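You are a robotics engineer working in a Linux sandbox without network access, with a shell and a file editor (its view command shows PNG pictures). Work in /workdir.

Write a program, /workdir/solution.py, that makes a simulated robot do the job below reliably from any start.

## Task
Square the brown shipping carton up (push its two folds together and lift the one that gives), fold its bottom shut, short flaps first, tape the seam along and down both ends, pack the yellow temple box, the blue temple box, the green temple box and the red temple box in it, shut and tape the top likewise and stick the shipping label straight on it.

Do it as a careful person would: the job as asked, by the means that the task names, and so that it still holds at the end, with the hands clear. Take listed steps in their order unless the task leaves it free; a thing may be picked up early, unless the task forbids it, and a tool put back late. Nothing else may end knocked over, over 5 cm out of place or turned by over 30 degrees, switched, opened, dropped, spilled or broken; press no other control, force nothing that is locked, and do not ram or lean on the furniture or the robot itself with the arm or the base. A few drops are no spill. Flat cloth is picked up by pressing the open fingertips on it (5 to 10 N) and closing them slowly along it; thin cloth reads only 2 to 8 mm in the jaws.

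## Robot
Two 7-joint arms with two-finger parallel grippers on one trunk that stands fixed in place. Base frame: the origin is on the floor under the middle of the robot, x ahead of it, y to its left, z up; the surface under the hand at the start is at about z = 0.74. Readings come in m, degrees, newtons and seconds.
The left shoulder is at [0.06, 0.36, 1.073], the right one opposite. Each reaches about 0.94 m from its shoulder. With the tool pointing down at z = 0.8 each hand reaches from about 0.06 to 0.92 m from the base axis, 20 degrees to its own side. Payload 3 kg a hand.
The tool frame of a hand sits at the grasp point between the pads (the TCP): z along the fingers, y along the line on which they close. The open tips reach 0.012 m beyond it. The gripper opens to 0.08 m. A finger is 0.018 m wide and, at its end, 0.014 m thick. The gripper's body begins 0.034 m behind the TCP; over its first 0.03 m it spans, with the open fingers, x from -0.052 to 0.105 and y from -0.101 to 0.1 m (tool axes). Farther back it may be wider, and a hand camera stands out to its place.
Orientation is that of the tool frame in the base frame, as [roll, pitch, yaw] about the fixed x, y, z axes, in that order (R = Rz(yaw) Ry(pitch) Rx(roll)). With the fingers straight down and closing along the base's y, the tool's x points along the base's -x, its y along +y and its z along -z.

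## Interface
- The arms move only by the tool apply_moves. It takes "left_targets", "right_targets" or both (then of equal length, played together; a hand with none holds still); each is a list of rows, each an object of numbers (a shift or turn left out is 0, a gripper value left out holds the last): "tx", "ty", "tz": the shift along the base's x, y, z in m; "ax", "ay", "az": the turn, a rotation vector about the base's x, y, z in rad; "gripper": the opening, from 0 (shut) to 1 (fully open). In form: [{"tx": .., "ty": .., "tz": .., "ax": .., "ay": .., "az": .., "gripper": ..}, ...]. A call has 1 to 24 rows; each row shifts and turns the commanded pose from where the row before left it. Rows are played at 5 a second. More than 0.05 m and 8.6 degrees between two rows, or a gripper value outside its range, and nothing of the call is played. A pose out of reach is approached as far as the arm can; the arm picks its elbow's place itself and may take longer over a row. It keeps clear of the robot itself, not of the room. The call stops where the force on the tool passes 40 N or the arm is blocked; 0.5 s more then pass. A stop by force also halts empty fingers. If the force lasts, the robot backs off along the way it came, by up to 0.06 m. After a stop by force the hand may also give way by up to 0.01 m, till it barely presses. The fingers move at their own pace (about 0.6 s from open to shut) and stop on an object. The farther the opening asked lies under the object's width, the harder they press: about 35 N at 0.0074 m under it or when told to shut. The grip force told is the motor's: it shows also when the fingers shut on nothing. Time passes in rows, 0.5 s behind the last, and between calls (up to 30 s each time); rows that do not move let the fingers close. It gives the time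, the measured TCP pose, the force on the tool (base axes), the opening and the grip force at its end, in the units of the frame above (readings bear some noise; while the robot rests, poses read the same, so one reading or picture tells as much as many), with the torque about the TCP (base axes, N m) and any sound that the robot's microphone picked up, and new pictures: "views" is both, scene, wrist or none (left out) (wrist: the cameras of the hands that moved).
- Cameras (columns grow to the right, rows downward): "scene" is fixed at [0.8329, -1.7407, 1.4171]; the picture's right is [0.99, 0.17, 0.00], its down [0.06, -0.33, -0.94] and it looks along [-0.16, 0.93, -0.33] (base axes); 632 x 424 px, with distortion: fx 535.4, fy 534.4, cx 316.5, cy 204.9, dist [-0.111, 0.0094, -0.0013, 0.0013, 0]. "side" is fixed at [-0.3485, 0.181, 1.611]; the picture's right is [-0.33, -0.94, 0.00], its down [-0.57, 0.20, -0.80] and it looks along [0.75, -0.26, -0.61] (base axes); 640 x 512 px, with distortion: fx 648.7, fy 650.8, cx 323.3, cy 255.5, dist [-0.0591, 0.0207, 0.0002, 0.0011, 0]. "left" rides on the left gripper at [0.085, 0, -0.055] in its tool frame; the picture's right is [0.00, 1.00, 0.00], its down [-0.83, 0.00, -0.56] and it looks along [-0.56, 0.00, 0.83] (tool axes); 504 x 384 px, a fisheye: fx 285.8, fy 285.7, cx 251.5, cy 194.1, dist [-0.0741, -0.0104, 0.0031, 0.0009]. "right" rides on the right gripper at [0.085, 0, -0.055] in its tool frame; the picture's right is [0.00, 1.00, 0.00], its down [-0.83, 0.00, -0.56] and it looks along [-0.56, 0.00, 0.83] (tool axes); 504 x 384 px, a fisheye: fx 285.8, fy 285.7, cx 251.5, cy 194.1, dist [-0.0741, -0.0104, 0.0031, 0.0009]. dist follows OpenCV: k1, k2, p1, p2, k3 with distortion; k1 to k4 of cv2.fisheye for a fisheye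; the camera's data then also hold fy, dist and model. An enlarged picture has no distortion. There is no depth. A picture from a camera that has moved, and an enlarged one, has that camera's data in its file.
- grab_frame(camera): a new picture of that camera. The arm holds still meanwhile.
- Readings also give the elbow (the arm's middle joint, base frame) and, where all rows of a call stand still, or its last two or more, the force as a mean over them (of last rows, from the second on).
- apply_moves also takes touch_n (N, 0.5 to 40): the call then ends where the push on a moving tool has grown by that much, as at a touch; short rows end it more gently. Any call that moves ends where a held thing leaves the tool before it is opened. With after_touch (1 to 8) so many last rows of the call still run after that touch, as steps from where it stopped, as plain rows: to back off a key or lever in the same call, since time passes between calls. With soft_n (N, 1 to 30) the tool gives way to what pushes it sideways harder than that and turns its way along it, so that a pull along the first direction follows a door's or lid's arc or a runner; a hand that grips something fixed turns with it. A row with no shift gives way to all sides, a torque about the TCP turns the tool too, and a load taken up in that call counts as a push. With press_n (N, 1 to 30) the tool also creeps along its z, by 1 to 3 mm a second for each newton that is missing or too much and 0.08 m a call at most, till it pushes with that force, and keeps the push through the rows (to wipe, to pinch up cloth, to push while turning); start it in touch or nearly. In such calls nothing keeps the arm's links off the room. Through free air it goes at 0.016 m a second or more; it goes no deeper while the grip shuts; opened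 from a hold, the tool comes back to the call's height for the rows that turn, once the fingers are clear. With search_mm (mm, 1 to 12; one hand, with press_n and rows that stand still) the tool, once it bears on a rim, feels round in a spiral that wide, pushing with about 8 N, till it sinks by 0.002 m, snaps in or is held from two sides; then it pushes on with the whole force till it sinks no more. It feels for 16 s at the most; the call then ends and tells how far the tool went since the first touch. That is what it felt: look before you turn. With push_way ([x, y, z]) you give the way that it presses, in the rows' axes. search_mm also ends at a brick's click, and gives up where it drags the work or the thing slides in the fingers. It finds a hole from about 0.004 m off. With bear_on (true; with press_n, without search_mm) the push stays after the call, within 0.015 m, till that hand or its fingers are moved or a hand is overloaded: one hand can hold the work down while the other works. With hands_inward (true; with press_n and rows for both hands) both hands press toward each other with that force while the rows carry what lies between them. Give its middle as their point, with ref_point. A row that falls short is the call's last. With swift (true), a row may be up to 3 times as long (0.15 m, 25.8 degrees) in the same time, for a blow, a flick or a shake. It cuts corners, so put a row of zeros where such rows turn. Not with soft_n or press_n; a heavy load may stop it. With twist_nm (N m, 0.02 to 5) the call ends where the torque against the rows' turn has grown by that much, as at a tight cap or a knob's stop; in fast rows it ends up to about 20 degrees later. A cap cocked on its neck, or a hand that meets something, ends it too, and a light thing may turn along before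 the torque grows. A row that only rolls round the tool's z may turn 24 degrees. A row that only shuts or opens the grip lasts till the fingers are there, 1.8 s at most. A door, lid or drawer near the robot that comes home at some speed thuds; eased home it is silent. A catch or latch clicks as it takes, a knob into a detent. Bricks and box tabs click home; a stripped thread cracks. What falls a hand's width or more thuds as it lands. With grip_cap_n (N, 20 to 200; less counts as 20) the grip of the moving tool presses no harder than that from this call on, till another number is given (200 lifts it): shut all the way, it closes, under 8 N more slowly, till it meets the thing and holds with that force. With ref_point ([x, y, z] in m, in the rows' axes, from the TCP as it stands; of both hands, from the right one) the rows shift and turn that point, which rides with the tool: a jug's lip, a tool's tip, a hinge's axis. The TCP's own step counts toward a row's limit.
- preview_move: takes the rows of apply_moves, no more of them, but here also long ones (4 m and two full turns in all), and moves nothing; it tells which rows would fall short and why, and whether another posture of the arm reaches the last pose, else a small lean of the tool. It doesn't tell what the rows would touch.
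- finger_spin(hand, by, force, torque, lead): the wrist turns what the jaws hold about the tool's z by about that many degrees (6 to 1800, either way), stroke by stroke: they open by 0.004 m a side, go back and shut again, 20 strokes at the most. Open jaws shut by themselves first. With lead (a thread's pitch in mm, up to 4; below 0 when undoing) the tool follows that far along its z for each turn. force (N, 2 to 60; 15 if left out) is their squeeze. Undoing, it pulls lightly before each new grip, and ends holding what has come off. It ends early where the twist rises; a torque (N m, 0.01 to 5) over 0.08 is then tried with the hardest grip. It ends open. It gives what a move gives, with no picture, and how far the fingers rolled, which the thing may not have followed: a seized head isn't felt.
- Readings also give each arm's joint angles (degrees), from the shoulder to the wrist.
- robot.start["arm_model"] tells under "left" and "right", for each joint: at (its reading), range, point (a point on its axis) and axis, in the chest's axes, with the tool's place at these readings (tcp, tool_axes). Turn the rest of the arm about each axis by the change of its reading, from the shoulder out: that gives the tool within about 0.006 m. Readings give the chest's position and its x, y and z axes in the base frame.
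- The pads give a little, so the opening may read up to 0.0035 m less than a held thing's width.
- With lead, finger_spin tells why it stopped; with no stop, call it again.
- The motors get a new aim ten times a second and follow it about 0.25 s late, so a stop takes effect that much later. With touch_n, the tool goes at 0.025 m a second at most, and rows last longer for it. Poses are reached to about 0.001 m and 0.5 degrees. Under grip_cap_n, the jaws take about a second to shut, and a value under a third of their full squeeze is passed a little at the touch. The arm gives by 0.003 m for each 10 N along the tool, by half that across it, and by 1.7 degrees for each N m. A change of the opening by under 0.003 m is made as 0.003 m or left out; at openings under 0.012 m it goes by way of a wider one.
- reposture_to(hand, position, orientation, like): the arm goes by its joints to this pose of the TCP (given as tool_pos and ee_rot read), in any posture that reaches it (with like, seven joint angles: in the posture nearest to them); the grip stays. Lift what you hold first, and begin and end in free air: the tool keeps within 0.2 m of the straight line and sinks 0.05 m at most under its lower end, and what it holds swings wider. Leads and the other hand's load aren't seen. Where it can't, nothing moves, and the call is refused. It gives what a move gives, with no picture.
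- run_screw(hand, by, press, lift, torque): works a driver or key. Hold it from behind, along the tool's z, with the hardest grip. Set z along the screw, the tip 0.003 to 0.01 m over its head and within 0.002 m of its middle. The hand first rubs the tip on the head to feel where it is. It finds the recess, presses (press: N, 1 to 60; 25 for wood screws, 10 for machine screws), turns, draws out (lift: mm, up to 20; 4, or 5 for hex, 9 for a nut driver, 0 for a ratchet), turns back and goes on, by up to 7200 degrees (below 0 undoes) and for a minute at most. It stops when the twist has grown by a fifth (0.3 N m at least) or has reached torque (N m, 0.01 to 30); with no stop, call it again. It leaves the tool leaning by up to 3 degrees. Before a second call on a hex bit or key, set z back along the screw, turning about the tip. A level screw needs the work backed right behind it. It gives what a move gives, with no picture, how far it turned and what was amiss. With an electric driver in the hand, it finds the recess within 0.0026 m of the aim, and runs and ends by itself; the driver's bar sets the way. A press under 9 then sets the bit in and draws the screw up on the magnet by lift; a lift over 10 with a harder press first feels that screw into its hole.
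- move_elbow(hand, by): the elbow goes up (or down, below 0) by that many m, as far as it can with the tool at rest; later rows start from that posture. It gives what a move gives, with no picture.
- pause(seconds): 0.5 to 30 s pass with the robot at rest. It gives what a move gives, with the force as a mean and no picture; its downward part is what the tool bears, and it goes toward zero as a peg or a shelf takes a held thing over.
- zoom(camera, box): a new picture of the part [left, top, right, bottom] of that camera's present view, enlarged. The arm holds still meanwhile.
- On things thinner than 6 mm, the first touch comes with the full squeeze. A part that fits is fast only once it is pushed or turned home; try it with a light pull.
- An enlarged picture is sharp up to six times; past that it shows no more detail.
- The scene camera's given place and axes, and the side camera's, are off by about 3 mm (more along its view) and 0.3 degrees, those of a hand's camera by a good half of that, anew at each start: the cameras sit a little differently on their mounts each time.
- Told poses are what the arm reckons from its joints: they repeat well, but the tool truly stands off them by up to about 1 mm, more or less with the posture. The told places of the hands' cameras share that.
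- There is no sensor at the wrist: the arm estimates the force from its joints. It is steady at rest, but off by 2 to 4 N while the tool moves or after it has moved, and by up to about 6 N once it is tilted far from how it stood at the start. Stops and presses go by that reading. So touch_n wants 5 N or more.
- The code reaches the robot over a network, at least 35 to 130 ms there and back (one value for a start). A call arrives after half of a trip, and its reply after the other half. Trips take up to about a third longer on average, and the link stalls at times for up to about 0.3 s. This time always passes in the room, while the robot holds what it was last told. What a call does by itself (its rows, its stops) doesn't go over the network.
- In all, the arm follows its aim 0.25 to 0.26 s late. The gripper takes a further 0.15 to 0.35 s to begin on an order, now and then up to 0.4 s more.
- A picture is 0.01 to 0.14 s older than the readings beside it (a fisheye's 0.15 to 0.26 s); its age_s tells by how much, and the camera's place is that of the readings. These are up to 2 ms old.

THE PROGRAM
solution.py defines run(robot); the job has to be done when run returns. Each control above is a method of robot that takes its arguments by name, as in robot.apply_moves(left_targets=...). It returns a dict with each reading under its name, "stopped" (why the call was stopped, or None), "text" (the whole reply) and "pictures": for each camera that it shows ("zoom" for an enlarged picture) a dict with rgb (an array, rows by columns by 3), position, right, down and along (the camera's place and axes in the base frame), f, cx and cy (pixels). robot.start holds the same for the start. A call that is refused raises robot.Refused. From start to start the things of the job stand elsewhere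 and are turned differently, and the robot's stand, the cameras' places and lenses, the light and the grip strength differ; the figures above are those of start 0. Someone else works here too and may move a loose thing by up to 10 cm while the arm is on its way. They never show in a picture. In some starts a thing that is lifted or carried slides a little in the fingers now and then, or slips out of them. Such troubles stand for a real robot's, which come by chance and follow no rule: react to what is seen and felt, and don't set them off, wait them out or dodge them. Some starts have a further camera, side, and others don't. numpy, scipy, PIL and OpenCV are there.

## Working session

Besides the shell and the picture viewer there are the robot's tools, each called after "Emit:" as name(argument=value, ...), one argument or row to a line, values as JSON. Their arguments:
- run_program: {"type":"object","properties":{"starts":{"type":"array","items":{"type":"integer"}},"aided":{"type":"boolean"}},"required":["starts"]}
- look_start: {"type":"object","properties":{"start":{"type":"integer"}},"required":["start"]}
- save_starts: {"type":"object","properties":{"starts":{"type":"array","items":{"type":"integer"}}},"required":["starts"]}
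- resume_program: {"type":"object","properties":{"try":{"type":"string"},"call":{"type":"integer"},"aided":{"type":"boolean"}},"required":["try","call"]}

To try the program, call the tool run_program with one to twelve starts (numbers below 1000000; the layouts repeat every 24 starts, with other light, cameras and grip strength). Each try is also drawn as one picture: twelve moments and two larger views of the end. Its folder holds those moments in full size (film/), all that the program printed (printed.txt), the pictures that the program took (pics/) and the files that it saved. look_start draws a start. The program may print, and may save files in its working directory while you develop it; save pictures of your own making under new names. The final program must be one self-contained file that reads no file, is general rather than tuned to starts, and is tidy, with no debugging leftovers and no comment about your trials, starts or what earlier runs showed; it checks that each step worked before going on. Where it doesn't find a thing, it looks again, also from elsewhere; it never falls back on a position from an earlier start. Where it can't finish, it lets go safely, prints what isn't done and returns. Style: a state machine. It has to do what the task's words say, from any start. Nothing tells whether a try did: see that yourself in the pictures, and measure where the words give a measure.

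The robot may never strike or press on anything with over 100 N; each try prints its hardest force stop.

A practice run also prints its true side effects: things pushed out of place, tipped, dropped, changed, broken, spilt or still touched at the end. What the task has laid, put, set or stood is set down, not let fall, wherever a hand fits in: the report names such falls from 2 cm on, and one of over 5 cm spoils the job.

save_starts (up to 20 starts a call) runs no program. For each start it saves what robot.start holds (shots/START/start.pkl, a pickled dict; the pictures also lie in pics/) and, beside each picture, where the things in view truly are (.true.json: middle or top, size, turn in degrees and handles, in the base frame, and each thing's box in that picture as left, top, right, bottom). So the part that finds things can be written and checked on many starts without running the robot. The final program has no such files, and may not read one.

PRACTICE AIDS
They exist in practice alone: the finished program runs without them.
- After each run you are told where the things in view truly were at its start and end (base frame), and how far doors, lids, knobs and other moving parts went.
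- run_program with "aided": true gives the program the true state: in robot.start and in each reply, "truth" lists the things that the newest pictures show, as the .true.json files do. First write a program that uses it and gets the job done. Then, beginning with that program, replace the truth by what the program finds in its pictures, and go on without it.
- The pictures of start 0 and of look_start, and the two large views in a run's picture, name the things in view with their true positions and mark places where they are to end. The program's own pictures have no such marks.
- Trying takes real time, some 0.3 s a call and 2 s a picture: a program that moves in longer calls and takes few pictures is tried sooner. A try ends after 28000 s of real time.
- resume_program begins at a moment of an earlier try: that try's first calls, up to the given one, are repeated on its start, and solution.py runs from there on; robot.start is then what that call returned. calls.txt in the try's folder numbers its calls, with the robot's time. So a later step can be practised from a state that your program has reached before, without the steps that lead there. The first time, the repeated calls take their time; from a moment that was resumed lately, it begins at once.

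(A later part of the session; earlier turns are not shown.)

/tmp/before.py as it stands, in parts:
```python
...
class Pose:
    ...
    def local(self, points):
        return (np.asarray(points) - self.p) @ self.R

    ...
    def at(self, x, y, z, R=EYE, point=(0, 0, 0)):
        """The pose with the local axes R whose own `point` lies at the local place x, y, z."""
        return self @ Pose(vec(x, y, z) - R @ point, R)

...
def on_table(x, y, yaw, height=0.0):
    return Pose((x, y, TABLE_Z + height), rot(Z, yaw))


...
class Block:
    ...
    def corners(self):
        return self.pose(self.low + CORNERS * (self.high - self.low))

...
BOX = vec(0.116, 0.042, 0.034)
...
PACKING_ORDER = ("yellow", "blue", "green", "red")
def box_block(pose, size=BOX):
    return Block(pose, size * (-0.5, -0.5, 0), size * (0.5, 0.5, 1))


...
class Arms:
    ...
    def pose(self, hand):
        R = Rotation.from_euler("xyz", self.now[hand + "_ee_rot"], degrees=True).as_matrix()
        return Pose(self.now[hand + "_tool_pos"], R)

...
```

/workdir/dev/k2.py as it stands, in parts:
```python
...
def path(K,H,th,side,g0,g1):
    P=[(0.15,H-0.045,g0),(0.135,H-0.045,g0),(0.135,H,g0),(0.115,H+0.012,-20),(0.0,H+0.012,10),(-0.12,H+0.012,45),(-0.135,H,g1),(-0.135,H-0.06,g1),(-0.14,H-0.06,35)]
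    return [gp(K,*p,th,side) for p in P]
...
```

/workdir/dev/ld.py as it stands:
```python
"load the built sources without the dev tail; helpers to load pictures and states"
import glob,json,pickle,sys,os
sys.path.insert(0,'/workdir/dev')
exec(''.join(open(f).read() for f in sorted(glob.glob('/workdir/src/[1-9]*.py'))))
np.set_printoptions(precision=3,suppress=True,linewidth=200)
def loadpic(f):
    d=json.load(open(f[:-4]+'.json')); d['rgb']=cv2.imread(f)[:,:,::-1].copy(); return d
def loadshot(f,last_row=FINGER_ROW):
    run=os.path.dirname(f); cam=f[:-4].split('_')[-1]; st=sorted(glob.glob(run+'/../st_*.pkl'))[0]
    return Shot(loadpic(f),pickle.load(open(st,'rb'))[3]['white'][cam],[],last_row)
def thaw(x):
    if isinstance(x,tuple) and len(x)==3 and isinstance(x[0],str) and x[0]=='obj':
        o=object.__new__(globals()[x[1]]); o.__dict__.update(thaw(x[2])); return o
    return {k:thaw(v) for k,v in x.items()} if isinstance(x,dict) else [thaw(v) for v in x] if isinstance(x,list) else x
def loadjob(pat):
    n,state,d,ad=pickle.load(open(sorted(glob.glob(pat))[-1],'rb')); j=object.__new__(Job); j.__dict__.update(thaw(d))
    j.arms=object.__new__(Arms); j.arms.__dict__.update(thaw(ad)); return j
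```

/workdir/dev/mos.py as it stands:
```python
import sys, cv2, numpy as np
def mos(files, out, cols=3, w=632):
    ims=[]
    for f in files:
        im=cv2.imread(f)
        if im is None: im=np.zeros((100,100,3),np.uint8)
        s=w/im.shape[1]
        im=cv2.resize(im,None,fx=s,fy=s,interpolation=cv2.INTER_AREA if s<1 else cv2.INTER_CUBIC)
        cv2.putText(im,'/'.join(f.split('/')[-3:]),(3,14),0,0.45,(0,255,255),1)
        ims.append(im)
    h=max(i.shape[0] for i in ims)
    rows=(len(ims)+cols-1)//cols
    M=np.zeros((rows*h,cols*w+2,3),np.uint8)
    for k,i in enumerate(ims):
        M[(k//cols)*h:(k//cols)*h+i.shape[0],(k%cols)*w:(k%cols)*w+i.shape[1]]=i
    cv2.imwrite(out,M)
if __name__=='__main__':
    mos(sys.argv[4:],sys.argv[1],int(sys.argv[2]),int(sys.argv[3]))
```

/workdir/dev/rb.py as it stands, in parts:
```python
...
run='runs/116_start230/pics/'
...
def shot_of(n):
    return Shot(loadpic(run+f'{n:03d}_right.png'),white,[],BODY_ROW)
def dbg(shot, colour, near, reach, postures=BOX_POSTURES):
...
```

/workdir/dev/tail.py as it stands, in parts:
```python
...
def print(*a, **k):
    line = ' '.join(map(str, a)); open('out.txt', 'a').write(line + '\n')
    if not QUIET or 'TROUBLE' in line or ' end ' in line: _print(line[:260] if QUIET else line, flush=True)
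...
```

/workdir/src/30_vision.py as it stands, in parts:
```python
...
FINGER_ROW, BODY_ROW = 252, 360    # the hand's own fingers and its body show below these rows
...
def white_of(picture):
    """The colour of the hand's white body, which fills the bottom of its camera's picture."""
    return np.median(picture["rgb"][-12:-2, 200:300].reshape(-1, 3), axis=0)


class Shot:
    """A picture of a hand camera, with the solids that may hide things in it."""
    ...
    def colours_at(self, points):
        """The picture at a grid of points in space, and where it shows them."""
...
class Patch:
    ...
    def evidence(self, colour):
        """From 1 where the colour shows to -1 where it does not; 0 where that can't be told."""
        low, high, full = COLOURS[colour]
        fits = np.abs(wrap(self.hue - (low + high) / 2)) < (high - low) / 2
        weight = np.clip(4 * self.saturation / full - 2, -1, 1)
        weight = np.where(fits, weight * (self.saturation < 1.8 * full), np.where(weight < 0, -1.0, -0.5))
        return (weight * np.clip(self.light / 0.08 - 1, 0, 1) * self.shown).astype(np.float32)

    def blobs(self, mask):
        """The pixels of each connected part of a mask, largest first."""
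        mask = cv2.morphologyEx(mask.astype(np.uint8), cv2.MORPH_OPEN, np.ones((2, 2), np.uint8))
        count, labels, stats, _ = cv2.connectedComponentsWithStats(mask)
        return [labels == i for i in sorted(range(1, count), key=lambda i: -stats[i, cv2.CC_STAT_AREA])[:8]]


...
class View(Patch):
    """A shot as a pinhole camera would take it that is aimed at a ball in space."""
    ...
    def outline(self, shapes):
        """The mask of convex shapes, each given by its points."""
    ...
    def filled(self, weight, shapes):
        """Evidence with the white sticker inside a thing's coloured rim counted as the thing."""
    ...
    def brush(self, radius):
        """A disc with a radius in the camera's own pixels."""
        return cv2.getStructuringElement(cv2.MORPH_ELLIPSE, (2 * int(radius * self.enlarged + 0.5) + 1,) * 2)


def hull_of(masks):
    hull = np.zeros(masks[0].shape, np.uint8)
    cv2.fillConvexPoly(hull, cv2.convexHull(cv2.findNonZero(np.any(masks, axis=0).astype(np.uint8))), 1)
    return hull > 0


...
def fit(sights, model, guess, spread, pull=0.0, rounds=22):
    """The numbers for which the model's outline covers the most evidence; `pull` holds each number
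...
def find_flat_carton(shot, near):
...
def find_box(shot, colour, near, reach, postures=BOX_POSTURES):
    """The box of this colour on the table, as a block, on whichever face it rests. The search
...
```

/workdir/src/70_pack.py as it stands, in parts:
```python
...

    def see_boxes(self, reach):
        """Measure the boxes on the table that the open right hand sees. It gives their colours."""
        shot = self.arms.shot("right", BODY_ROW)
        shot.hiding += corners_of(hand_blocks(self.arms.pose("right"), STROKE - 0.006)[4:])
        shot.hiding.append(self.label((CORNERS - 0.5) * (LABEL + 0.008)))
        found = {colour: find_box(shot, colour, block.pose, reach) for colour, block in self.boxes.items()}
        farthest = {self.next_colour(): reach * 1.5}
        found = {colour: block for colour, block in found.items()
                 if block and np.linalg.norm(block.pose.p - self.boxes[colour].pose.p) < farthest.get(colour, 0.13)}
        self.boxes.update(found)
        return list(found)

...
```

View /workdir/dev/m.png

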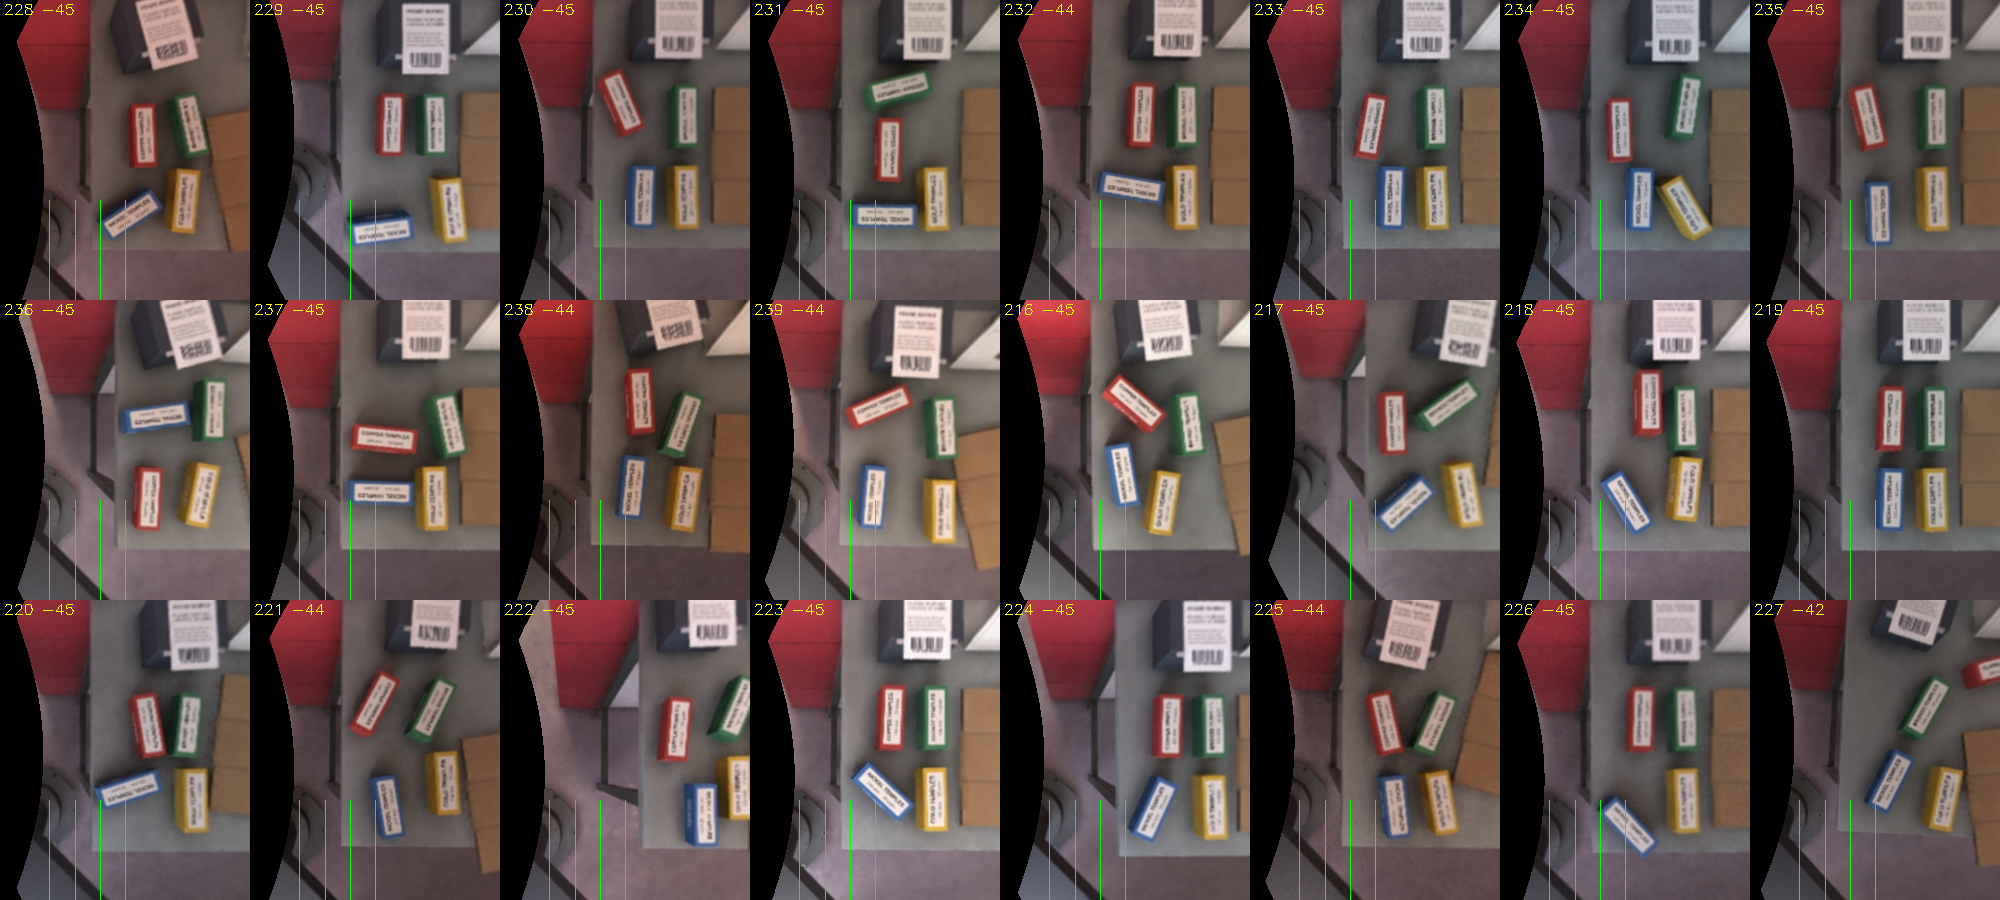

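```bash
cd /workdir && cat > dev/rb2.py <<'EOF'
exec(open('/workdir/dev/rb.py').read().split("if __name__")[0])
old=View.filled
def new(self, weight, shapes):
        inside = self.outline(shapes) > 0
        parts = [b & inside for b in self.blobs(weight > 0.3) if (b & inside).sum() > 0.4 * min(b.sum(), 0.6*inside.sum())]
        print('     ', [(round((b&inside).sum()/b.sum(),2), round((b&inside).sum()/inside.sum(),2)) for b in self.blobs(weight>0.3) if (b&inside).any()])
        if not parts:
            return weight
        core = hull_of(parts)
        paper = np.percentile(self.light[core], 95)
        white = cv2.morphologyEx(((self.light > 0.8 * paper) & (self.saturation < 0.2)).astype(np.uint8),
                                 cv2.MORPH_CLOSE, self.brush(2))
        stickers = [b for b in self.blobs(white)
                    if (b & core).sum() > 0.35 * b.sum() and (b & inside).sum() > 0.97 * b.sum()]
        whole = hull_of(parts + [cv2.dilate(b.astype(np.uint8), self.brush(0.003 * self.zoom)) > 0 for b in stickers])
        return np.where((cv2.erode(whole.astype(np.uint8), self.brush(0.5)) > 0) & self.shown, np.float32(1), weight)
near=on_table(0.499,0.116,68)
for name,f in (('old',old),('new',new)):
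    View.filled=f
    for n in (328,330,341,336,425):
        print(name,n); dbg(shot_of(n),'red',near,0.18 if n in (330,341,425) else 0.26, postures=[BOX])
EOF
python3 dev/rb2.py | grep -v rect; python3 dev/mos.py dev/m.png 4 440 $(for n in 429 431 433 436 440 442 444 446 448 450 452 454; do ls runs/116_start230/pics/${n}_right.png; done)
```

```text
old 328
  guess [0.347 0.354] found [  0.327   0.438 137.057] score -0.18 away 0.365 shown 1.00 white 0.00
  guess [0.499 0.116] found [ 0.499  0.116 69.347] score 0.41 away 0.000 shown 1.00 white 0.54
old 330
  guess [0.38  0.243] found [  0.362   0.278 112.581] score 0.72 away 0.213 shown 1.00 white 0.04
  guess [0.499 0.116] found [ 0.498  0.116 69.229] score 0.28 away 0.001 shown 1.00 white 0.47
old 341
  guess [0.38  0.243] found [  0.362   0.278 112.567] score 0.70 away 0.213 shown 1.00 white 0.03
  guess [0.499 0.116] found [ 0.498  0.116 68.74 ] score 0.37 away 0.001 shown 1.00 white 0.47
old 336
  guess [0.337 0.326] found [  0.338   0.375 245.551] score -0.12 away 0.305 shown 1.00 white 0.00
  guess [0.499 0.116] found [ 0.499  0.115 68.383] score 0.43 away 0.001 shown 1.00 white 0.46
old 425
  guess [0.379 0.246] found [  0.36    0.282 113.307] score 0.67 away 0.217 shown 1.00 white 0.02
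  guess [0.499 0.116] found [ 0.498  0.117 68.852] score 0.35 away 0.001 shown 1.00 white 0.47
new 328
      [(np.float64(0.25), np.float64(0.26))]
  guess [0.347 0.354] found [  0.327   0.438 137.057] score -0.18 away 0.365 shown 1.00 white 0.00
      [(np.float64(0.95), np.float64(0.2))]
  guess [0.499 0.116] found [ 0.499  0.116 69.347] score 0.41 away 0.000 shown 1.00 white 0.54
new 330
      [(np.float64(0.79), np.float64(0.36))]
  guess [0.38  0.243] found [  0.362   0.278 112.581] score 0.72 away 0.213 shown 1.00 white 0.04
      [(np.float64(1.0), np.float64(0.22)), (np.float64(1.0), np.float64(0.0)), (np.float64(0.15), np.float64(0.0))]
  guess [0.499 0.116] found [ 0.498  0.116 69.229] score 0.28 away 0.001 shown 1.00 white 0.47
new 341
      [(np.float64(0.8), np.float64(0.36))]
  guess [0.38  0.243] found [  0.362   0.278 112.567] score 0.70 away 0.213 shown 1.00 white 0.03
      [(np.float64(1.0), np.float64(0.22)), (np.float64(0.21), np.float64(0.0))]
  guess [0.499 0.116] found [ 0.498  0.116 68.74 ] score 0.37 away 0.001 shown 1.00 white 0.47
new 336
      [(np.float64(0.6), np.float64(0.46))]
  guess [0.337 0.326] found [  0.338   0.375 245.551] score -0.12 away 0.305 shown 1.00 white 0.00
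      [(np.float64(0.87), np.float64(0.25))]
  guess [0.499 0.116] found [ 0.499  0.115 68.383] score 0.43 away 0.001 shown 1.00 white 0.46
new 425
      [(np.float64(0.77), np.float64(0.38))]
  guess [0.379 0.246] found [  0.36    0.282 113.307] score 0.67 away 0.217 shown 1.00 white 0.02
      [(np.float64(1.0), np.float64(0.21)), (np.float64(0.99), np.float64(0.0)), (np.float64(0.07), np.float64(0.0))]
  guess [0.499 0.116] found [ 0.498  0.117 68.852] score 0.35 away 0.001 shown 1.00 white 0.47
```

View /workdir/dev/m.png

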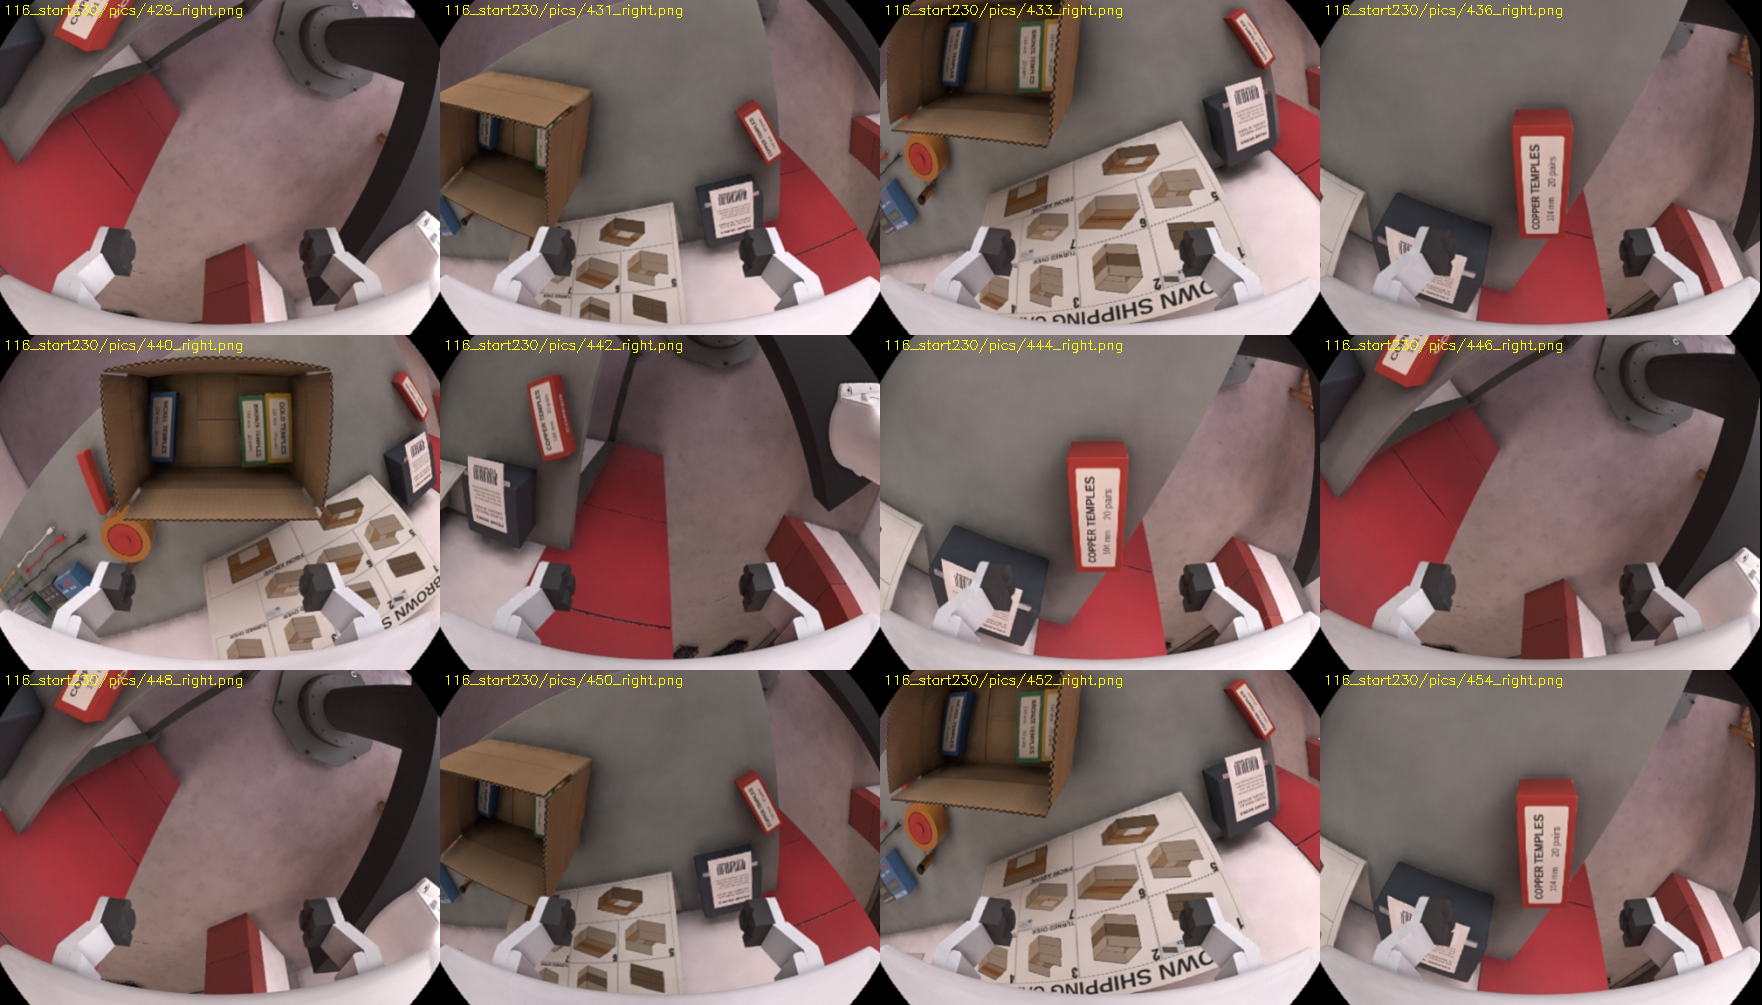

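```bash
cd /workdir && cat > dev/rb3.py <<'EOF'
exec(open('/workdir/dev/rb.py').read().split("if __name__")[0])
ims=[]
for n,near in ((330,on_table(0.499,0.116,68)),(330,on_table(0.505,0.085,68)),(328,on_table(0.499,0.116,68))):
    shot=shot_of(n); view=View(shot,near(0,0,0.02),0.12)
    rgb,_=shot.colours_at(view.points); e=view.evidence('red'); f=view.filled(e,[box_block(near,BOX+0.02).corners()])
    o=view.outline([box_block(on_table(0.499,0.116,68.5)).corners()])
    g=lambda w: cv2.cvtColor(((w+1)*127).astype(np.uint8),cv2.COLOR_GRAY2BGR)
    F=g(f); cv2.drawContours(F,cv2.findContours(o,0,1)[0],-1,(0,0,255),1)
    row=np.hstack([rgb[:,:,::-1].astype(np.uint8),g(e),F]); ims.append(cv2.resize(row,None,fx=0.6,fy=0.6))
    m=(e>0.5)&(o>0); print(n,'box hue',np.percentile(view.hue[m],[5,50,95]),'sat',np.percentile(view.saturation[m],[5,50,95]))
    w=(view.saturation>0.5)&(cv2.dilate(o,np.ones((21,21)))==0)&view.shown; print('  wall hue',np.percentile(view.hue[w],[5,50,95]),'sat',np.percentile(view.saturation[w],[5,50,95]))
    s=(o>0)&(view.light>0.6)&(view.saturation<0.4); print('  sticker sat',np.percentile(view.saturation[s],[5,50,95]),'light',np.percentile(view.light[s],[5,50,95]))
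cv2.imwrite('dev/m.png',np.vstack(ims))
EOF
python3 dev/rb3.py
```

```text
330 box hue [ 5.785  7.726 10.171] sat [0.621 0.902 1.05 ]
  wall hue [-4.199 -3.508  7.681] sat [0.694 0.923 1.004]
  sticker sat [0.105 0.116 0.249] light [0.661 0.867 0.94 ]
330 box hue [ 5.716  7.744 10.092] sat [0.614 0.906 1.052]
  wall hue [-4.214 -3.569  7.679] sat [0.712 0.935 1.005]
  sticker sat [0.105 0.116 0.252] light [0.657 0.864 0.939]
328 box hue [ 6.915  8.265 10.91 ] sat [0.574 0.858 0.977]
  wall hue [-4.689 -3.865 -2.315] sat [0.764 0.943 1.047]
  sticker sat [0.103 0.112 0.287] light [0.658 0.884 0.926]
```

View /workdir/dev/m.png

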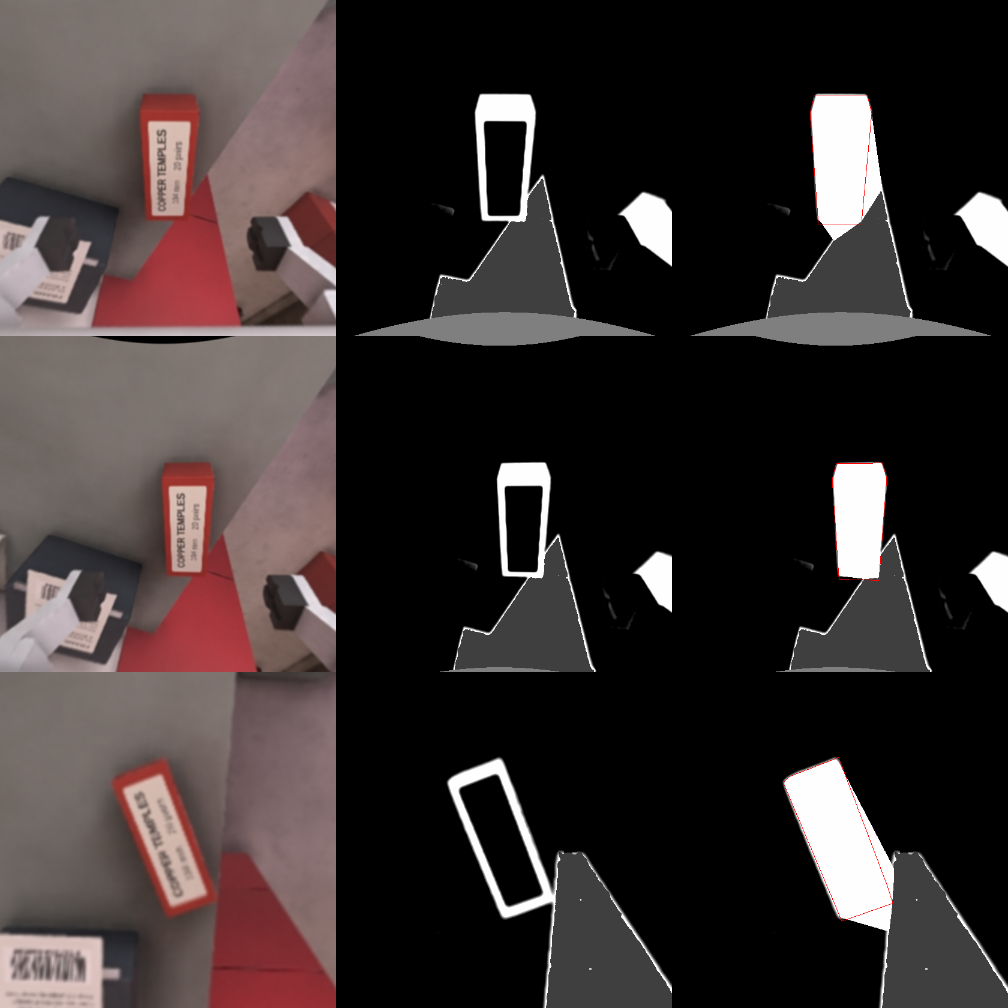

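```bash
cd /workdir && grep -n "filled(" src/*.py; cat > dev/rb4.py <<'EOF'
exec(open('/workdir/dev/rb.py').read().split("if __name__")[0])
from multiprocessing import Pool
cv2.setNumThreads(1)
old=View.filled
def new(self, weight, shapes):
        inside = self.outline(shapes) > 0
        parts = [b & inside for b in self.blobs(weight > 0.3) if (b & inside).sum() > 0.4 * b.sum()]
        if not parts:
            return weight
        core = hull_of(parts)
        paper = np.percentile(self.light[core], 95)
        white = cv2.morphologyEx(((self.light > 0.8 * paper) & (self.saturation < 0.2)).astype(np.uint8),
                                 cv2.MORPH_CLOSE, self.brush(2))
        stickers = [cv2.dilate(b.astype(np.uint8), self.brush(0.003 * self.zoom)) > 0 for b in self.blobs(white)
                    if (b & core).sum() > 0.35 * b.sum() and (b & inside).sum() > 0.97 * b.sum()]
        whole = np.any(parts + stickers, axis=0).astype(np.uint8)
        solid = cv2.morphologyEx(whole, cv2.MORPH_OPEN, self.brush(1.5)) if stickers else whole
        whole = hull_of([solid > 0]) if solid.any() else core
        return np.where((cv2.erode(whole.astype(np.uint8), self.brush(0.5)) > 0) & self.shown, np.float32(1), weight)
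def scored(shot,colour,near,size):
    view = View(shot, near(0, 0, 0.02), 0.12)
    sights = [(view, view.filled(view.evidence(colour), [box_block(near, BOX + 0.02).corners()]))]
    found, score = fit(sights, lambda q: [box_block(on_table(*q), size).corners()], (*near.p[:2], near.yaw), (0.012, 0.012, 12), pull=30, rounds=12)
    return found,score,view.shown[view.outline([box_block(on_table(*found),size).corners()]) > 0].mean()
def one(run):
    run+='/pics/'; out=[]
    wl,wr=white_of(loadpic(run+'000_left.png')),white_of(loadpic(run+'000_right.png'))
    right=Shot(loadpic(run+'002_right.png'),wr); left=Shot(loadpic(run+'003_left.png'),wl)
    flat=find_flat_carton(right,right.pose.p)
    View.filled=old
    boxes={c:find_box(left,c,flat.at(-0.2,0,0),0.38,postures=[BOX]) for c in PACKING_ORDER}
    jobs=[('003',left,c) for c in boxes if boxes[c]]
    for f in sorted(glob.glob(run+'*_right.png')):
        n=int(os.path.basename(f)[:3])
        if not 225<n<345: continue
        shot=Shot(loadpic(f),wr,[],BODY_ROW)
        for c,b in boxes.items():
            if b is None: continue
            q=shot.pose.local(b.pose.p)
            if q[2]>0 and np.hypot(*q[:2])<0.35*q[2] and q[2]<0.4: jobs.append((n,shot,c))
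    for n,shot,c in jobs:
        r=[]
        for f in (old,new):
            View.filled=f; r.append(scored(shot,c,boxes[c].pose,BOX))
        if max(r[0][1],r[1][1])>0.3:
            out.append((run[-9:-6],n,c,r[0][1],r[1][1],1000*np.linalg.norm(r[0][0][:2]-r[1][0][:2]),abs(r[0][0][2]-r[1][0][2]),r[0][2]))
    return out
runs=sorted(glob.glob('runs/116_start*'))+sorted(r for r in glob.glob('runs/1*_start2[012][0-9]') if 204<=int(r[-3:])<=227 and os.path.exists(r+'/pics/003_left.png') and os.path.exists(r+'/pics/002_right.png'))[:24]
with Pool(os.cpu_count()) as p: res=sum(p.map(one,runs),[])
a=np.array([r[3:] for r in res]); print(len(res),'old',np.percentile(a[:,0],[1,5,25,50]),'new',np.percentile(a[:,1],[1,5,25,50]),'dp',np.percentile(a[:,2],[50,90,99]))
for r in res:
    if abs(r[3]-r[4])>0.1 or r[5]>2 or (r[3]>0.55)!=(r[4]>0.55): print('%s %s %s old %.2f new %.2f dp %.1f dyaw %.1f shown %.2f'%r)
EOF
nproc; time timeout 550 python3 dev/rb4.py
```

```text
src/30_vision.py:109:    def filled(self, weight, shapes):
src/30_vision.py:267:        sights = [(view, view.filled(view.evidence(colour), [box_block(guess, BOX + 0.02).corners()]))]
src/70_pack.py:263:        evidence = view.filled(view.evidence(colour), [seat((x, y, 0, 0)).corners()
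2
515 old [0.495 0.866 0.97  0.993] new [0.663 0.906 0.971 0.993] dp [0.    0.154 0.916]
230 328 red old 0.50 new 0.93 dp 1.4 dyaw 0.2 shown 1.00
230 330 red old 0.73 new 0.90 dp 0.3 dyaw 0.1 shown 1.00
230 341 red old 0.36 new 0.49 dp 0.6 dyaw 0.2 shown 1.00
237 291 red old 0.84 new 1.00 dp 0.8 dyaw 0.4 shown 1.00
237 305 red old 0.81 new 1.00 dp 0.9 dyaw 0.2 shown 1.00
239 327 red old 0.30 new 1.00 dp 3.2 dyaw 4.4 shown 1.00
205 003 blue old 0.85 new 0.66 dp 0.1 dyaw 0.1 shown 1.00
211 330 red old 0.72 new 1.00 dp 1.9 dyaw 1.8 shown 1.00
211 332 red old 0.49 new 0.96 dp 0.5 dyaw 0.2 shown 1.00
211 334 red old 0.05 new 1.00 dp 3.4 dyaw 3.5 shown 1.00
216 273 red old 0.75 new 0.99 dp 0.9 dyaw 0.4 shown 1.00
217 270 red old 0.61 new 0.99 dp 0.8 dyaw 0.7 shown 1.00/workdir/dev/rb4.py:24: RuntimeWarning: Mean of empty slice.
  return found,score,view.shown[view.outline([box_block(on_table(*found),size).corners()]) > 0].mean()
numpy/_core/_methods.py:144: RuntimeWarning: invalid value encountered in scalar divide
  ret = ret.dtype.type(ret / rcount)

real	3m35.825s
user	6m22.968s
sys	0m13.516s
```

```bash
cd /workdir && python3 - <<'EOF'
p='src/30_vision.py'; s=open(p).read()
a=s.index("        stickers = [b for b in self.blobs(white)\n"); b=s.index("        return np.where((cv2.erode(whole")
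s=s[:a]+'''        stickers = [cv2.dilate(b.astype(np.uint8), self.brush(0.003 * self.zoom)) > 0 for b in self.blobs(white)
                    if (b & core).sum() > 0.35 * b.sum() and (b & inside).sum() > 0.97 * b.sum()]
        solid = cv2.morphologyEx(np.any(parts + stickers, axis=0).astype(np.uint8), cv2.MORPH_OPEN, self.brush(1.5))
        whole = hull_of([solid]) if stickers and solid.any() else core      # without the fringes of things behind
'''+s[b:]
open(p,'w').write(s)
p='src/70_pack.py'; s=open(p).read()
s=s.replace('''        found = {colour: block for colour, block in found.items()
                 if block and np.linalg.norm(block.pose.p - self.boxes[colour].pose.p) < farthest.get(colour, 0.13)}
''','''        found = {colour: block for colour, block in found.items() if block and self.over_table(block.pose.p)
                 and np.linalg.norm(block.pose.p - self.boxes[colour].pose.p) < farthest.get(colour, 0.13)}
''')
s=s.replace('''    def see_boxes(self, reach):''','''    def over_table(self, point):
        """Whether a point is behind the table's front edge and short of its end, which is beside the feeder."""
        x, y, _ = self.table.local(point)
        return y > -0.03 and x > self.table.local(self.label.p)[0] - 0.22

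    def see_boxes(self, reach):''')
open(p,'w').write(s)
EOF
sed -n 107,126p src/30_vision.py; grep -n "self.label\b *=" src/*.py; grep -n "no firm board" -B42 -A30 src/60_tape.py
```

```text
        return mask

    def filled(self, weight, shapes):
        """Evidence with the white sticker inside a thing's coloured rim counted as the thing."""
        inside = self.outline(shapes) > 0
        parts = [b & inside for b in self.blobs(weight > 0.3) if (b & inside).sum() > 0.4 * b.sum()]
        if not parts:
            return weight
        core = hull_of(parts)
        paper = np.percentile(self.light[core], 95)
        white = cv2.morphologyEx(((self.light > 0.8 * paper) & (self.saturation < 0.2)).astype(np.uint8),
                                 cv2.MORPH_CLOSE, self.brush(2))
        stickers = [cv2.dilate(b.astype(np.uint8), self.brush(0.003 * self.zoom)) > 0 for b in self.blobs(white)
                    if (b & core).sum() > 0.35 * b.sum() and (b & inside).sum() > 0.97 * b.sum()]
        solid = cv2.morphologyEx(np.any(parts + stickers, axis=0).astype(np.uint8), cv2.MORPH_OPEN, self.brush(1.5))
        whole = hull_of([solid]) if stickers and solid.any() else core      # without the fringes of things behind
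        return np.where((cv2.erode(whole.astype(np.uint8), self.brush(0.5)) > 0) & self.shown, np.float32(1), weight)

    def brush(self, radius):
        """A disc with a radius in the camera's own pixels."""
src/50_job.py:29:        self.table = self.flat = self.carton = self.label = self.gun = None
src/80_label.py:10:                self.label = found
181-        def level(x, y, z, yaw, most):
182-            return self.off_the_edge(self.carton.pose.at(x, y, z, rot(Z, yaw) @ GUN_GRIP.R), most)
183-
184-        return [(level(0.27, -0.04, 0.28, 100, 0.03), (30, 35, -55, 95, 70, 55, 95)),
185-                (level(0.24, -0.08, 0.33, 125, 0.07), (-15, 10, 0, 105, 35, 55, 85)),
186-                (level(0.24, -0.08, 0.33, 160, 0.1), (-65, 30, 60, 100, 0, 80, 70)),
187-                (self.off_the_edge(self.rolling(0.16, 0.26, -60)), (-80, 55, 80, 100, 25, 42, -30))]
188-
189-    def carry_gun(self, pose, like):
190-        self.arms.reposture("right", pose, like)
191-        require(self.holds_gun(), "the tape gun has left the jaws")
192-
193-    def bring_gun(self):
194-        for pose, like in self.carrying_gun():
195-            self.carry_gun(pose, like)
196-        return "tape_right_end"
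197-
198-    def on_seam(self, station, lift=0.0):
199-        """The hand's pose at a station of the tape's way: its length from the middle of the seam
200-        (to the right), how far the board there faces right from up, and the gun's swing."""
201-        length, facing, swing = station
202-        out = ROLLER_RADIUS + lift
203-        return self.rolling(np.clip(length, -END, END) + out * sin(facing),
204-                            self.carton.top - max(abs(length) - END, 0) + out * cos(facing), swing)
205-
206-    def held_back(self, station):
207-        """How far the roller stands off its aim, outward from the board."""
208-        arms, roller = self.arms, self.grip.local(ROLLER)
209-        outward = self.carton.pose.R @ vec(sin(station[1]), 0, cos(station[1]))
210-        return (arms.pose("right")(roller) - arms.target["right"](roller)) @ outward
211-
212-    def bear_on(self, station):
213-        """Set the roller's aim so deep that the board holds the roller back by its bite."""
214-        for _ in range(8):
215-            missing = self.bite + self.idle - self.held_back(station)
216-            pried = self.arms.opening("right") - 0.0227      # a weak grip gives way before the arm does
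217-            if pried > 0:
218-                missing = min(missing, -0.002 * (pried > 0.0008))
219-            if abs(missing) < 0.0009:
220-                return
221-            self.depth += np.clip(missing, -0.004, 0.0028)
222-            self.arms.move(right=self.on_seam(station, -self.depth), step=0.002)
223:        raise Trouble("the roller finds no firm board")
224-
225-    def set_roller(self, station, cant=0):
226-        """From just off the board, look how the gun sits and set the roller down, canted so far."""
227-        self.arms.move(right=self.on_seam(station, 0.007), step=0.01, rest=1)
228-        self.see_gun_in_hand()
229-        self.grip = Pose().at(*ROLLER, rot(Y, cant), ROLLER) @ self.grip
230-        self.depth, self.idle, self.since_rip = 0.0, max(self.held_back(station), 0), [station]
231-        self.arms.move(right=[self.on_seam(station, 0.006), self.on_seam(station)], step=0.003)
232-
233-    def lay_tape(self, *stations):
234-        """Roll on through the stations. The roll rips for each 2 cm that it pays out; where the
235-        tape snaps or stays silent, the roller starts again, otherwise canted, where it last ripped."""
236-        arms, ahead, cants = self.arms, [], [2, -2, 4, -4]
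237-        for a, b in zip((self.since_rip[-1], *stations), stations):
238-            ahead += list(np.linspace(a, b, int(abs(b[0] - a[0]) / 0.017) + 2)[1:])
239-        while ahead:
240-            passed = self.since_rip
241-            self.bear_on(passed[-1])
242-            passed.append(ahead.pop(0))
243-            arms.move(right=self.on_seam(passed[-1], -self.depth), step=0.004, turn=4)
244-            heard = arms.listen()
245-            silent = abs(passed[-1][0] - passed[0][0]) > 0.04 and "rip" not in heard
246-            if silent or ("snap" in heard and len(passed) > 2):
247-                require(cants, "the tape does not stick")
248-                arms.move(right=[self.on_seam(station, 0.007) for station in passed[::-1]], step=0.01)
249-                self.set_roller(passed[0], cants.pop(0))
250-                ahead = passed[1:] + ahead
251-            elif "rip" in heard:
252-                self.since_rip = passed[-1:]
253-
```

```bash
cd /workdir && ls runs/116_start238/pics | grep png | tr '\n' ' ' | cut -c1-1500; echo; awk '$2>800 && $2<1080' runs/116_start238/calls.txt | grep -v "apply_moves$" | awk '{printf "%s | ", $0}'; head -3 runs/116_start238/calls.txt
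```

```text
000_left.png 000_right.png 000_scene.png 000_side.png 002_right.png 003_left.png 006_left.png 007_right.png 021_left.png 022_right.png 042_left.png 043_right.png 046_left.png 060_left.png 062_right.png 077_left.png 078_right.png 090_left.png 091_right.png 108_right.png 110_right.png 117_right.png 120_right.png 124_right.png 132_right.png 183_right.png 204_right.png 214_left.png 215_right.png 217_left.png 219_left.png 220_right.png 242_left.png 243_right.png 248_right.png 250_right.png 252_right.png 260_right.png 276_right.png 278_right.png 280_right.png 288_right.png 304_right.png 306_right.png 308_right.png 316_right.png 332_right.png 334_right.png 337_right.png 346_right.png 355_right.png 357_left.png 358_right.png 377_left.png 378_right.png 390_left.png 391_right.png 401_left.png 402_right.png 417_right.png 419_right.png 421_right.png 425_right.png 432_right.png 454_right.png 464_right.png 466_right.png 468_right.png 473_right.png 480_right.png 502_right.png 512_right.png 514_right.png 516_right.png 520_right.png 528_right.png 572_right.png 592_right.png 601_left.png 602_right.png 604_right.png 610_right.png 613_left.png 614_right.png 618_right.png 632_left.png 644_right.png 658_right.png 

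399 814.7 s reposture_to | 400 818.0 s reposture_to | 401 820.1 s reposture_to | 402 822.7 s reposture_to | 403 822.8 s grab_frame | 404 825.5 s reposture_to | 409 835.0 s reposture_to | 413 839.3 s grab_frame | 415 843.1 s grab_frame | 416 847.2 s reposture_to | 417 847.3 s grab_frame | 421 854.0 s grab_frame | 422 856.9 s reposture_to | 423 859.3 s reposture_to | 424 861.6 s reposture_to | 425 864.9 s reposture_to | 428 869.2 s grab_frame | 445 890.8 s reposture_to | 446 894.0 s reposture_to | 447 896.2 s reposture_to | 448 898.6 s reposture_to | 449 898.7 s grab_frame | 450 901.9 s reposture_to | 455 911.6 s reposture_to | 459 916.0 s grab_frame | 461 920.3 s grab_frame | 462 924.5 s reposture_to | 463 924.6 s grab_frame | 467 931.4 s grab_frame | 468 934.2 s reposture_to | 469 936.6 s reposture_to | 470 938.8 s reposture_to | 471 942.0 s reposture_to | 474 946.3 s grab_frame | 488 970.5 s move_elbow | 489 971.8 s move_elbow | 490 972.9 s move_elbow | 492 976.6 s move_elbow | 494 980.5 s move_elbow | 495 981.5 s move_elbow | 497 985.1 s move_elbow | 503 996.9 s reposture_to | 517 1021.7 s grab_frame | 531 1046.2 s reposture_to | 532 1048.6 s reposture_to | 533 1052.5 s reposture_to | 534 1054.7 s reposture_to | 535 1057.1 s reposture_to | 536 1057.2 s grab_frame | 537 1060.1 s reposture_to | 542 1069.8 s reposture_to | 545 1077.8 s grab_frame | 546 1077.9 s grab_frame | 1 2.2 s apply_moves
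2 2.3 s grab_frame
3 2.4 s grab_frame
```

```bash
cd /workdir && python3 dev/mos.py dev/m.png 4 440 $(for n in 402 425 432 454 473 480 502 520 528 572; do ls runs/116_start238/pics/${n}_right.png; done) runs/116_start238/pics/601_left.png runs/116_start238/pics/602_right.png; sed -n 253,345p src/60_tape.py; grep -n "self.bite" src/*.py; sed -n 360,400p runs/116_start238/calls.txt | awk '{printf "%s %s %s| ", $1,$2,substr($4,1,3)}'
```

```text
    def tape_right_end(self):
        """Start the strip low on the right wall and roll it up over the edge."""
        arms, first, last = self.arms, (END + 0.048, 90, -55), (END - 0.004, 0, -52)
        arms.move(right=[self.on_seam((END, 90, -60), 0.025), self.on_seam(first, 0.02)], step=0.02)
        self.bite = ROLLER_BITE
        self.set_roller(first)
        self.lay_tape((END + 0.03, 90, -64), (END + 0.002, 90, -64))
        arms.move(right=self.on_seam((END, 65, -62), -0.6 * self.depth - 0.001), step=0.003)
        self.depth, self.idle, self.since_rip = 0.0025, 0.0, [last]
        arms.move(right=[self.on_seam(station, -self.depth) for station in ((END, 35, -58), last)], step=0.003)
        return "tape_seam"

    def tape_seam(self):
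        """Roll on to the left edge; the left hand lets go of the seam on the way."""
        arms = self.arms
        self.lay_tape((0.1, 0, -38))
        for station in ((0.075, 0, -27), (0.06, 0, -20), (0.045, 0, -12), (0.03, 0, -5), (0.015, 0, -3)):
            self.lay_tape(station)
            for _ in range(5):      # with the elbow low, the wrist turns over instead of bending back
                turned, bent = arms.joints("right")[4:6]
                if ((turned > -70 and station[0] > 0.04) or bent < 9) and arms.now["right_elbow"][2] > 1.14:
                    arms.call("move_elbow", hand="right", by=-0.035)
        self.lay_tape((-0.01, 0, 0))
        require(arms.joints("right")[5] > -15, "the right wrist bends the wrong way")
        waiting = self.steadying(0.28, -0.12)
        arms.move(left=arms.target["left"].moved(Z * 0.04 - self.carton.pose.R[:, 0] * 0.02), step=0.015)
        arms.fly(left=waiting, jaws={"left": 0})
        arms.reposture("left", waiting, (35, 15, -5, 85, 35, 75, -155))
        self.lay_tape((0.01 - END, 0, 12))
        return "tape_left_end"

    def steadying(self, height, shift=0.0):
        """The left hand's shut fingers on the far flap, with the arm over the tape gun. They lean
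        more where the carton stands farther off."""

        def leaning(more, x, z):
            return self.carton.pose.at(x - 0.053 - 0.002 * more, 0.062, self.carton.top + z + 0.0002 * more,
                                       aim(1.6 * more - 50, 30 + more) @ rot(Z, 70), TIP)

        return leaning(next((more for more in range(14) if slack("left", leaning(more, 0, 0.07)) > 0.012), 14),
                       shift, height)

    def tape_left_end(self):
        """Steady the carton, roll the strip down the left wall and tear it off."""
        arms = self.arms
        swing, tail, self.bite = (79, 0.05, 0.0039) if self.carton.upright else (82, 0.062, 0.0034)
        first, low, last = [(-END - down, -90, swing) for down in (0.005, tail - 0.007, tail)]
        arms.move(right=[self.on_seam((0.01 - END, 0, s), 0.009) for s in np.linspace(12, swing, 5)], step=0.02)
        arms.move(left=[self.steadying(0.07), self.steadying(0.012)], step=0.025)
        arms.move(left=self.steadying(-0.0065), step=0.004)
        arms.move(right=[self.on_seam((-END, facing, swing), 0.008) for facing in (-30, -60, -90)], step=0.006)
        self.set_roller(first)
        self.lay_tape(low)
        arms.move(right=self.on_seam(last, -self.depth), step=0.004, rest=1)
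        arms.move(right=self.on_seam(last, 0.02), step=0.01)
        arms.move(left=self.steadying(0.04), step=0.015)
        arms.fly(left=self.steadying(0.28, -0.12))
        arms.move(right=[self.rolling(-0.17, self.carton.top + 0.01, 65),
                         self.rolling(-0.16, self.carton.top + 0.09, 35)], step=0.02)
        require("snap" in arms.listen(), "the tape did not tear off")
        self.taped = True
        return "return_gun"

    def return_gun(self):
        """Carry the gun back from over the carton; the wrist turns back on the way."""
        arms, way = self.arms, self.carrying_gun()[::-1]
        if arms.joints("right")[4] < -50:
            arms.move(right=[self.rolling(0, self.carton.top + 0.08, 10), self.rolling(0.15, 0.25, 2)], step=0.03)
            way.insert(0, (self.off_the_edge(self.rolling(0.16, 0.25, -25), 0.05), (-82, 62, 88, 110, -15, 22, -30)))
        start = min(range(len(way)), key=lambda i: np.abs(np.subtract(way[i][1], arms.joints("right"))).sum())
        for pose, like in way[start:]:
            self.carry_gun(pose, like)
        return "lay_gun_down"

    def lay_gun_down(self):
        """Lay the gun down where it was taken; if the seam is not taped yet, it is taken anew."""
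        arms = self.arms
        self.see_gun_in_hand()
        down = self.gun_place @ self.grip
        self.carry_gun(down.moved(Z * 0.09), TAKING_GUN)
        arms.move(right=down.moved(Z * 0.02), step=0.015)
        arms.move(right=down, step=0.005, touch_n=12)
        arms.grip(right=0.05)
        self.gun, self.grip = self.gun_place, None
        arms.fly(right=down.moved(Z * 0.1))
        return "check_tape" if self.taped else "look_again_for_gun"

    def check_tape(self):
        """Look at the strip from both ends. One with gaps gets another over it."""
        arms, carton = self.arms, self.carton
        self.park("right")
        arms.fly(left=PARKED["left"])
src/50_job.py:33:        self.bite = self.idle = self.depth = 0.0
src/60_tape.py:215:            missing = self.bite + self.idle - self.held_back(station)
src/60_tape.py:258:        self.bite = ROLLER_BITE
src/60_tape.py:299:        swing, tail, self.bite = (79, 0.05, 0.0039) if self.carton.upright else (82, 0.062, 0.0034)
360 750.0 app| 361 755.4 app| 362 756.7 app| 363 758.9 app| 364 760.7 app| 365 761.7 app| 366 763.6 app| 367 763.7 gra| 368 767.6 app| 369 767.7 gra| 370 771.5 rep| 371 771.6 gra| 372 774.3 app| 373 776.0 app| 374 778.4 app| 375 778.5 gra| 376 781.2 rep| 377 783.4 rep| 378 785.6 rep| 379 788.8 rep| 380 791.8 app| 381 793.0 app| 382 793.0 gra| 383 795.4 app| 384 796.4 app| 385 797.4 app| 386 798.7 app| 387 800.1 app| 388 801.7 app| 389 805.5 app| 390 806.3 app| 391 807.1 app| 392 807.9 app| 393 808.7 app| 394 809.5 app| 395 810.3 app| 396 811.1 app| 397 811.9 app| 398 813.1 app| 399 814.7 rep| 400 818.0 rep| 
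```

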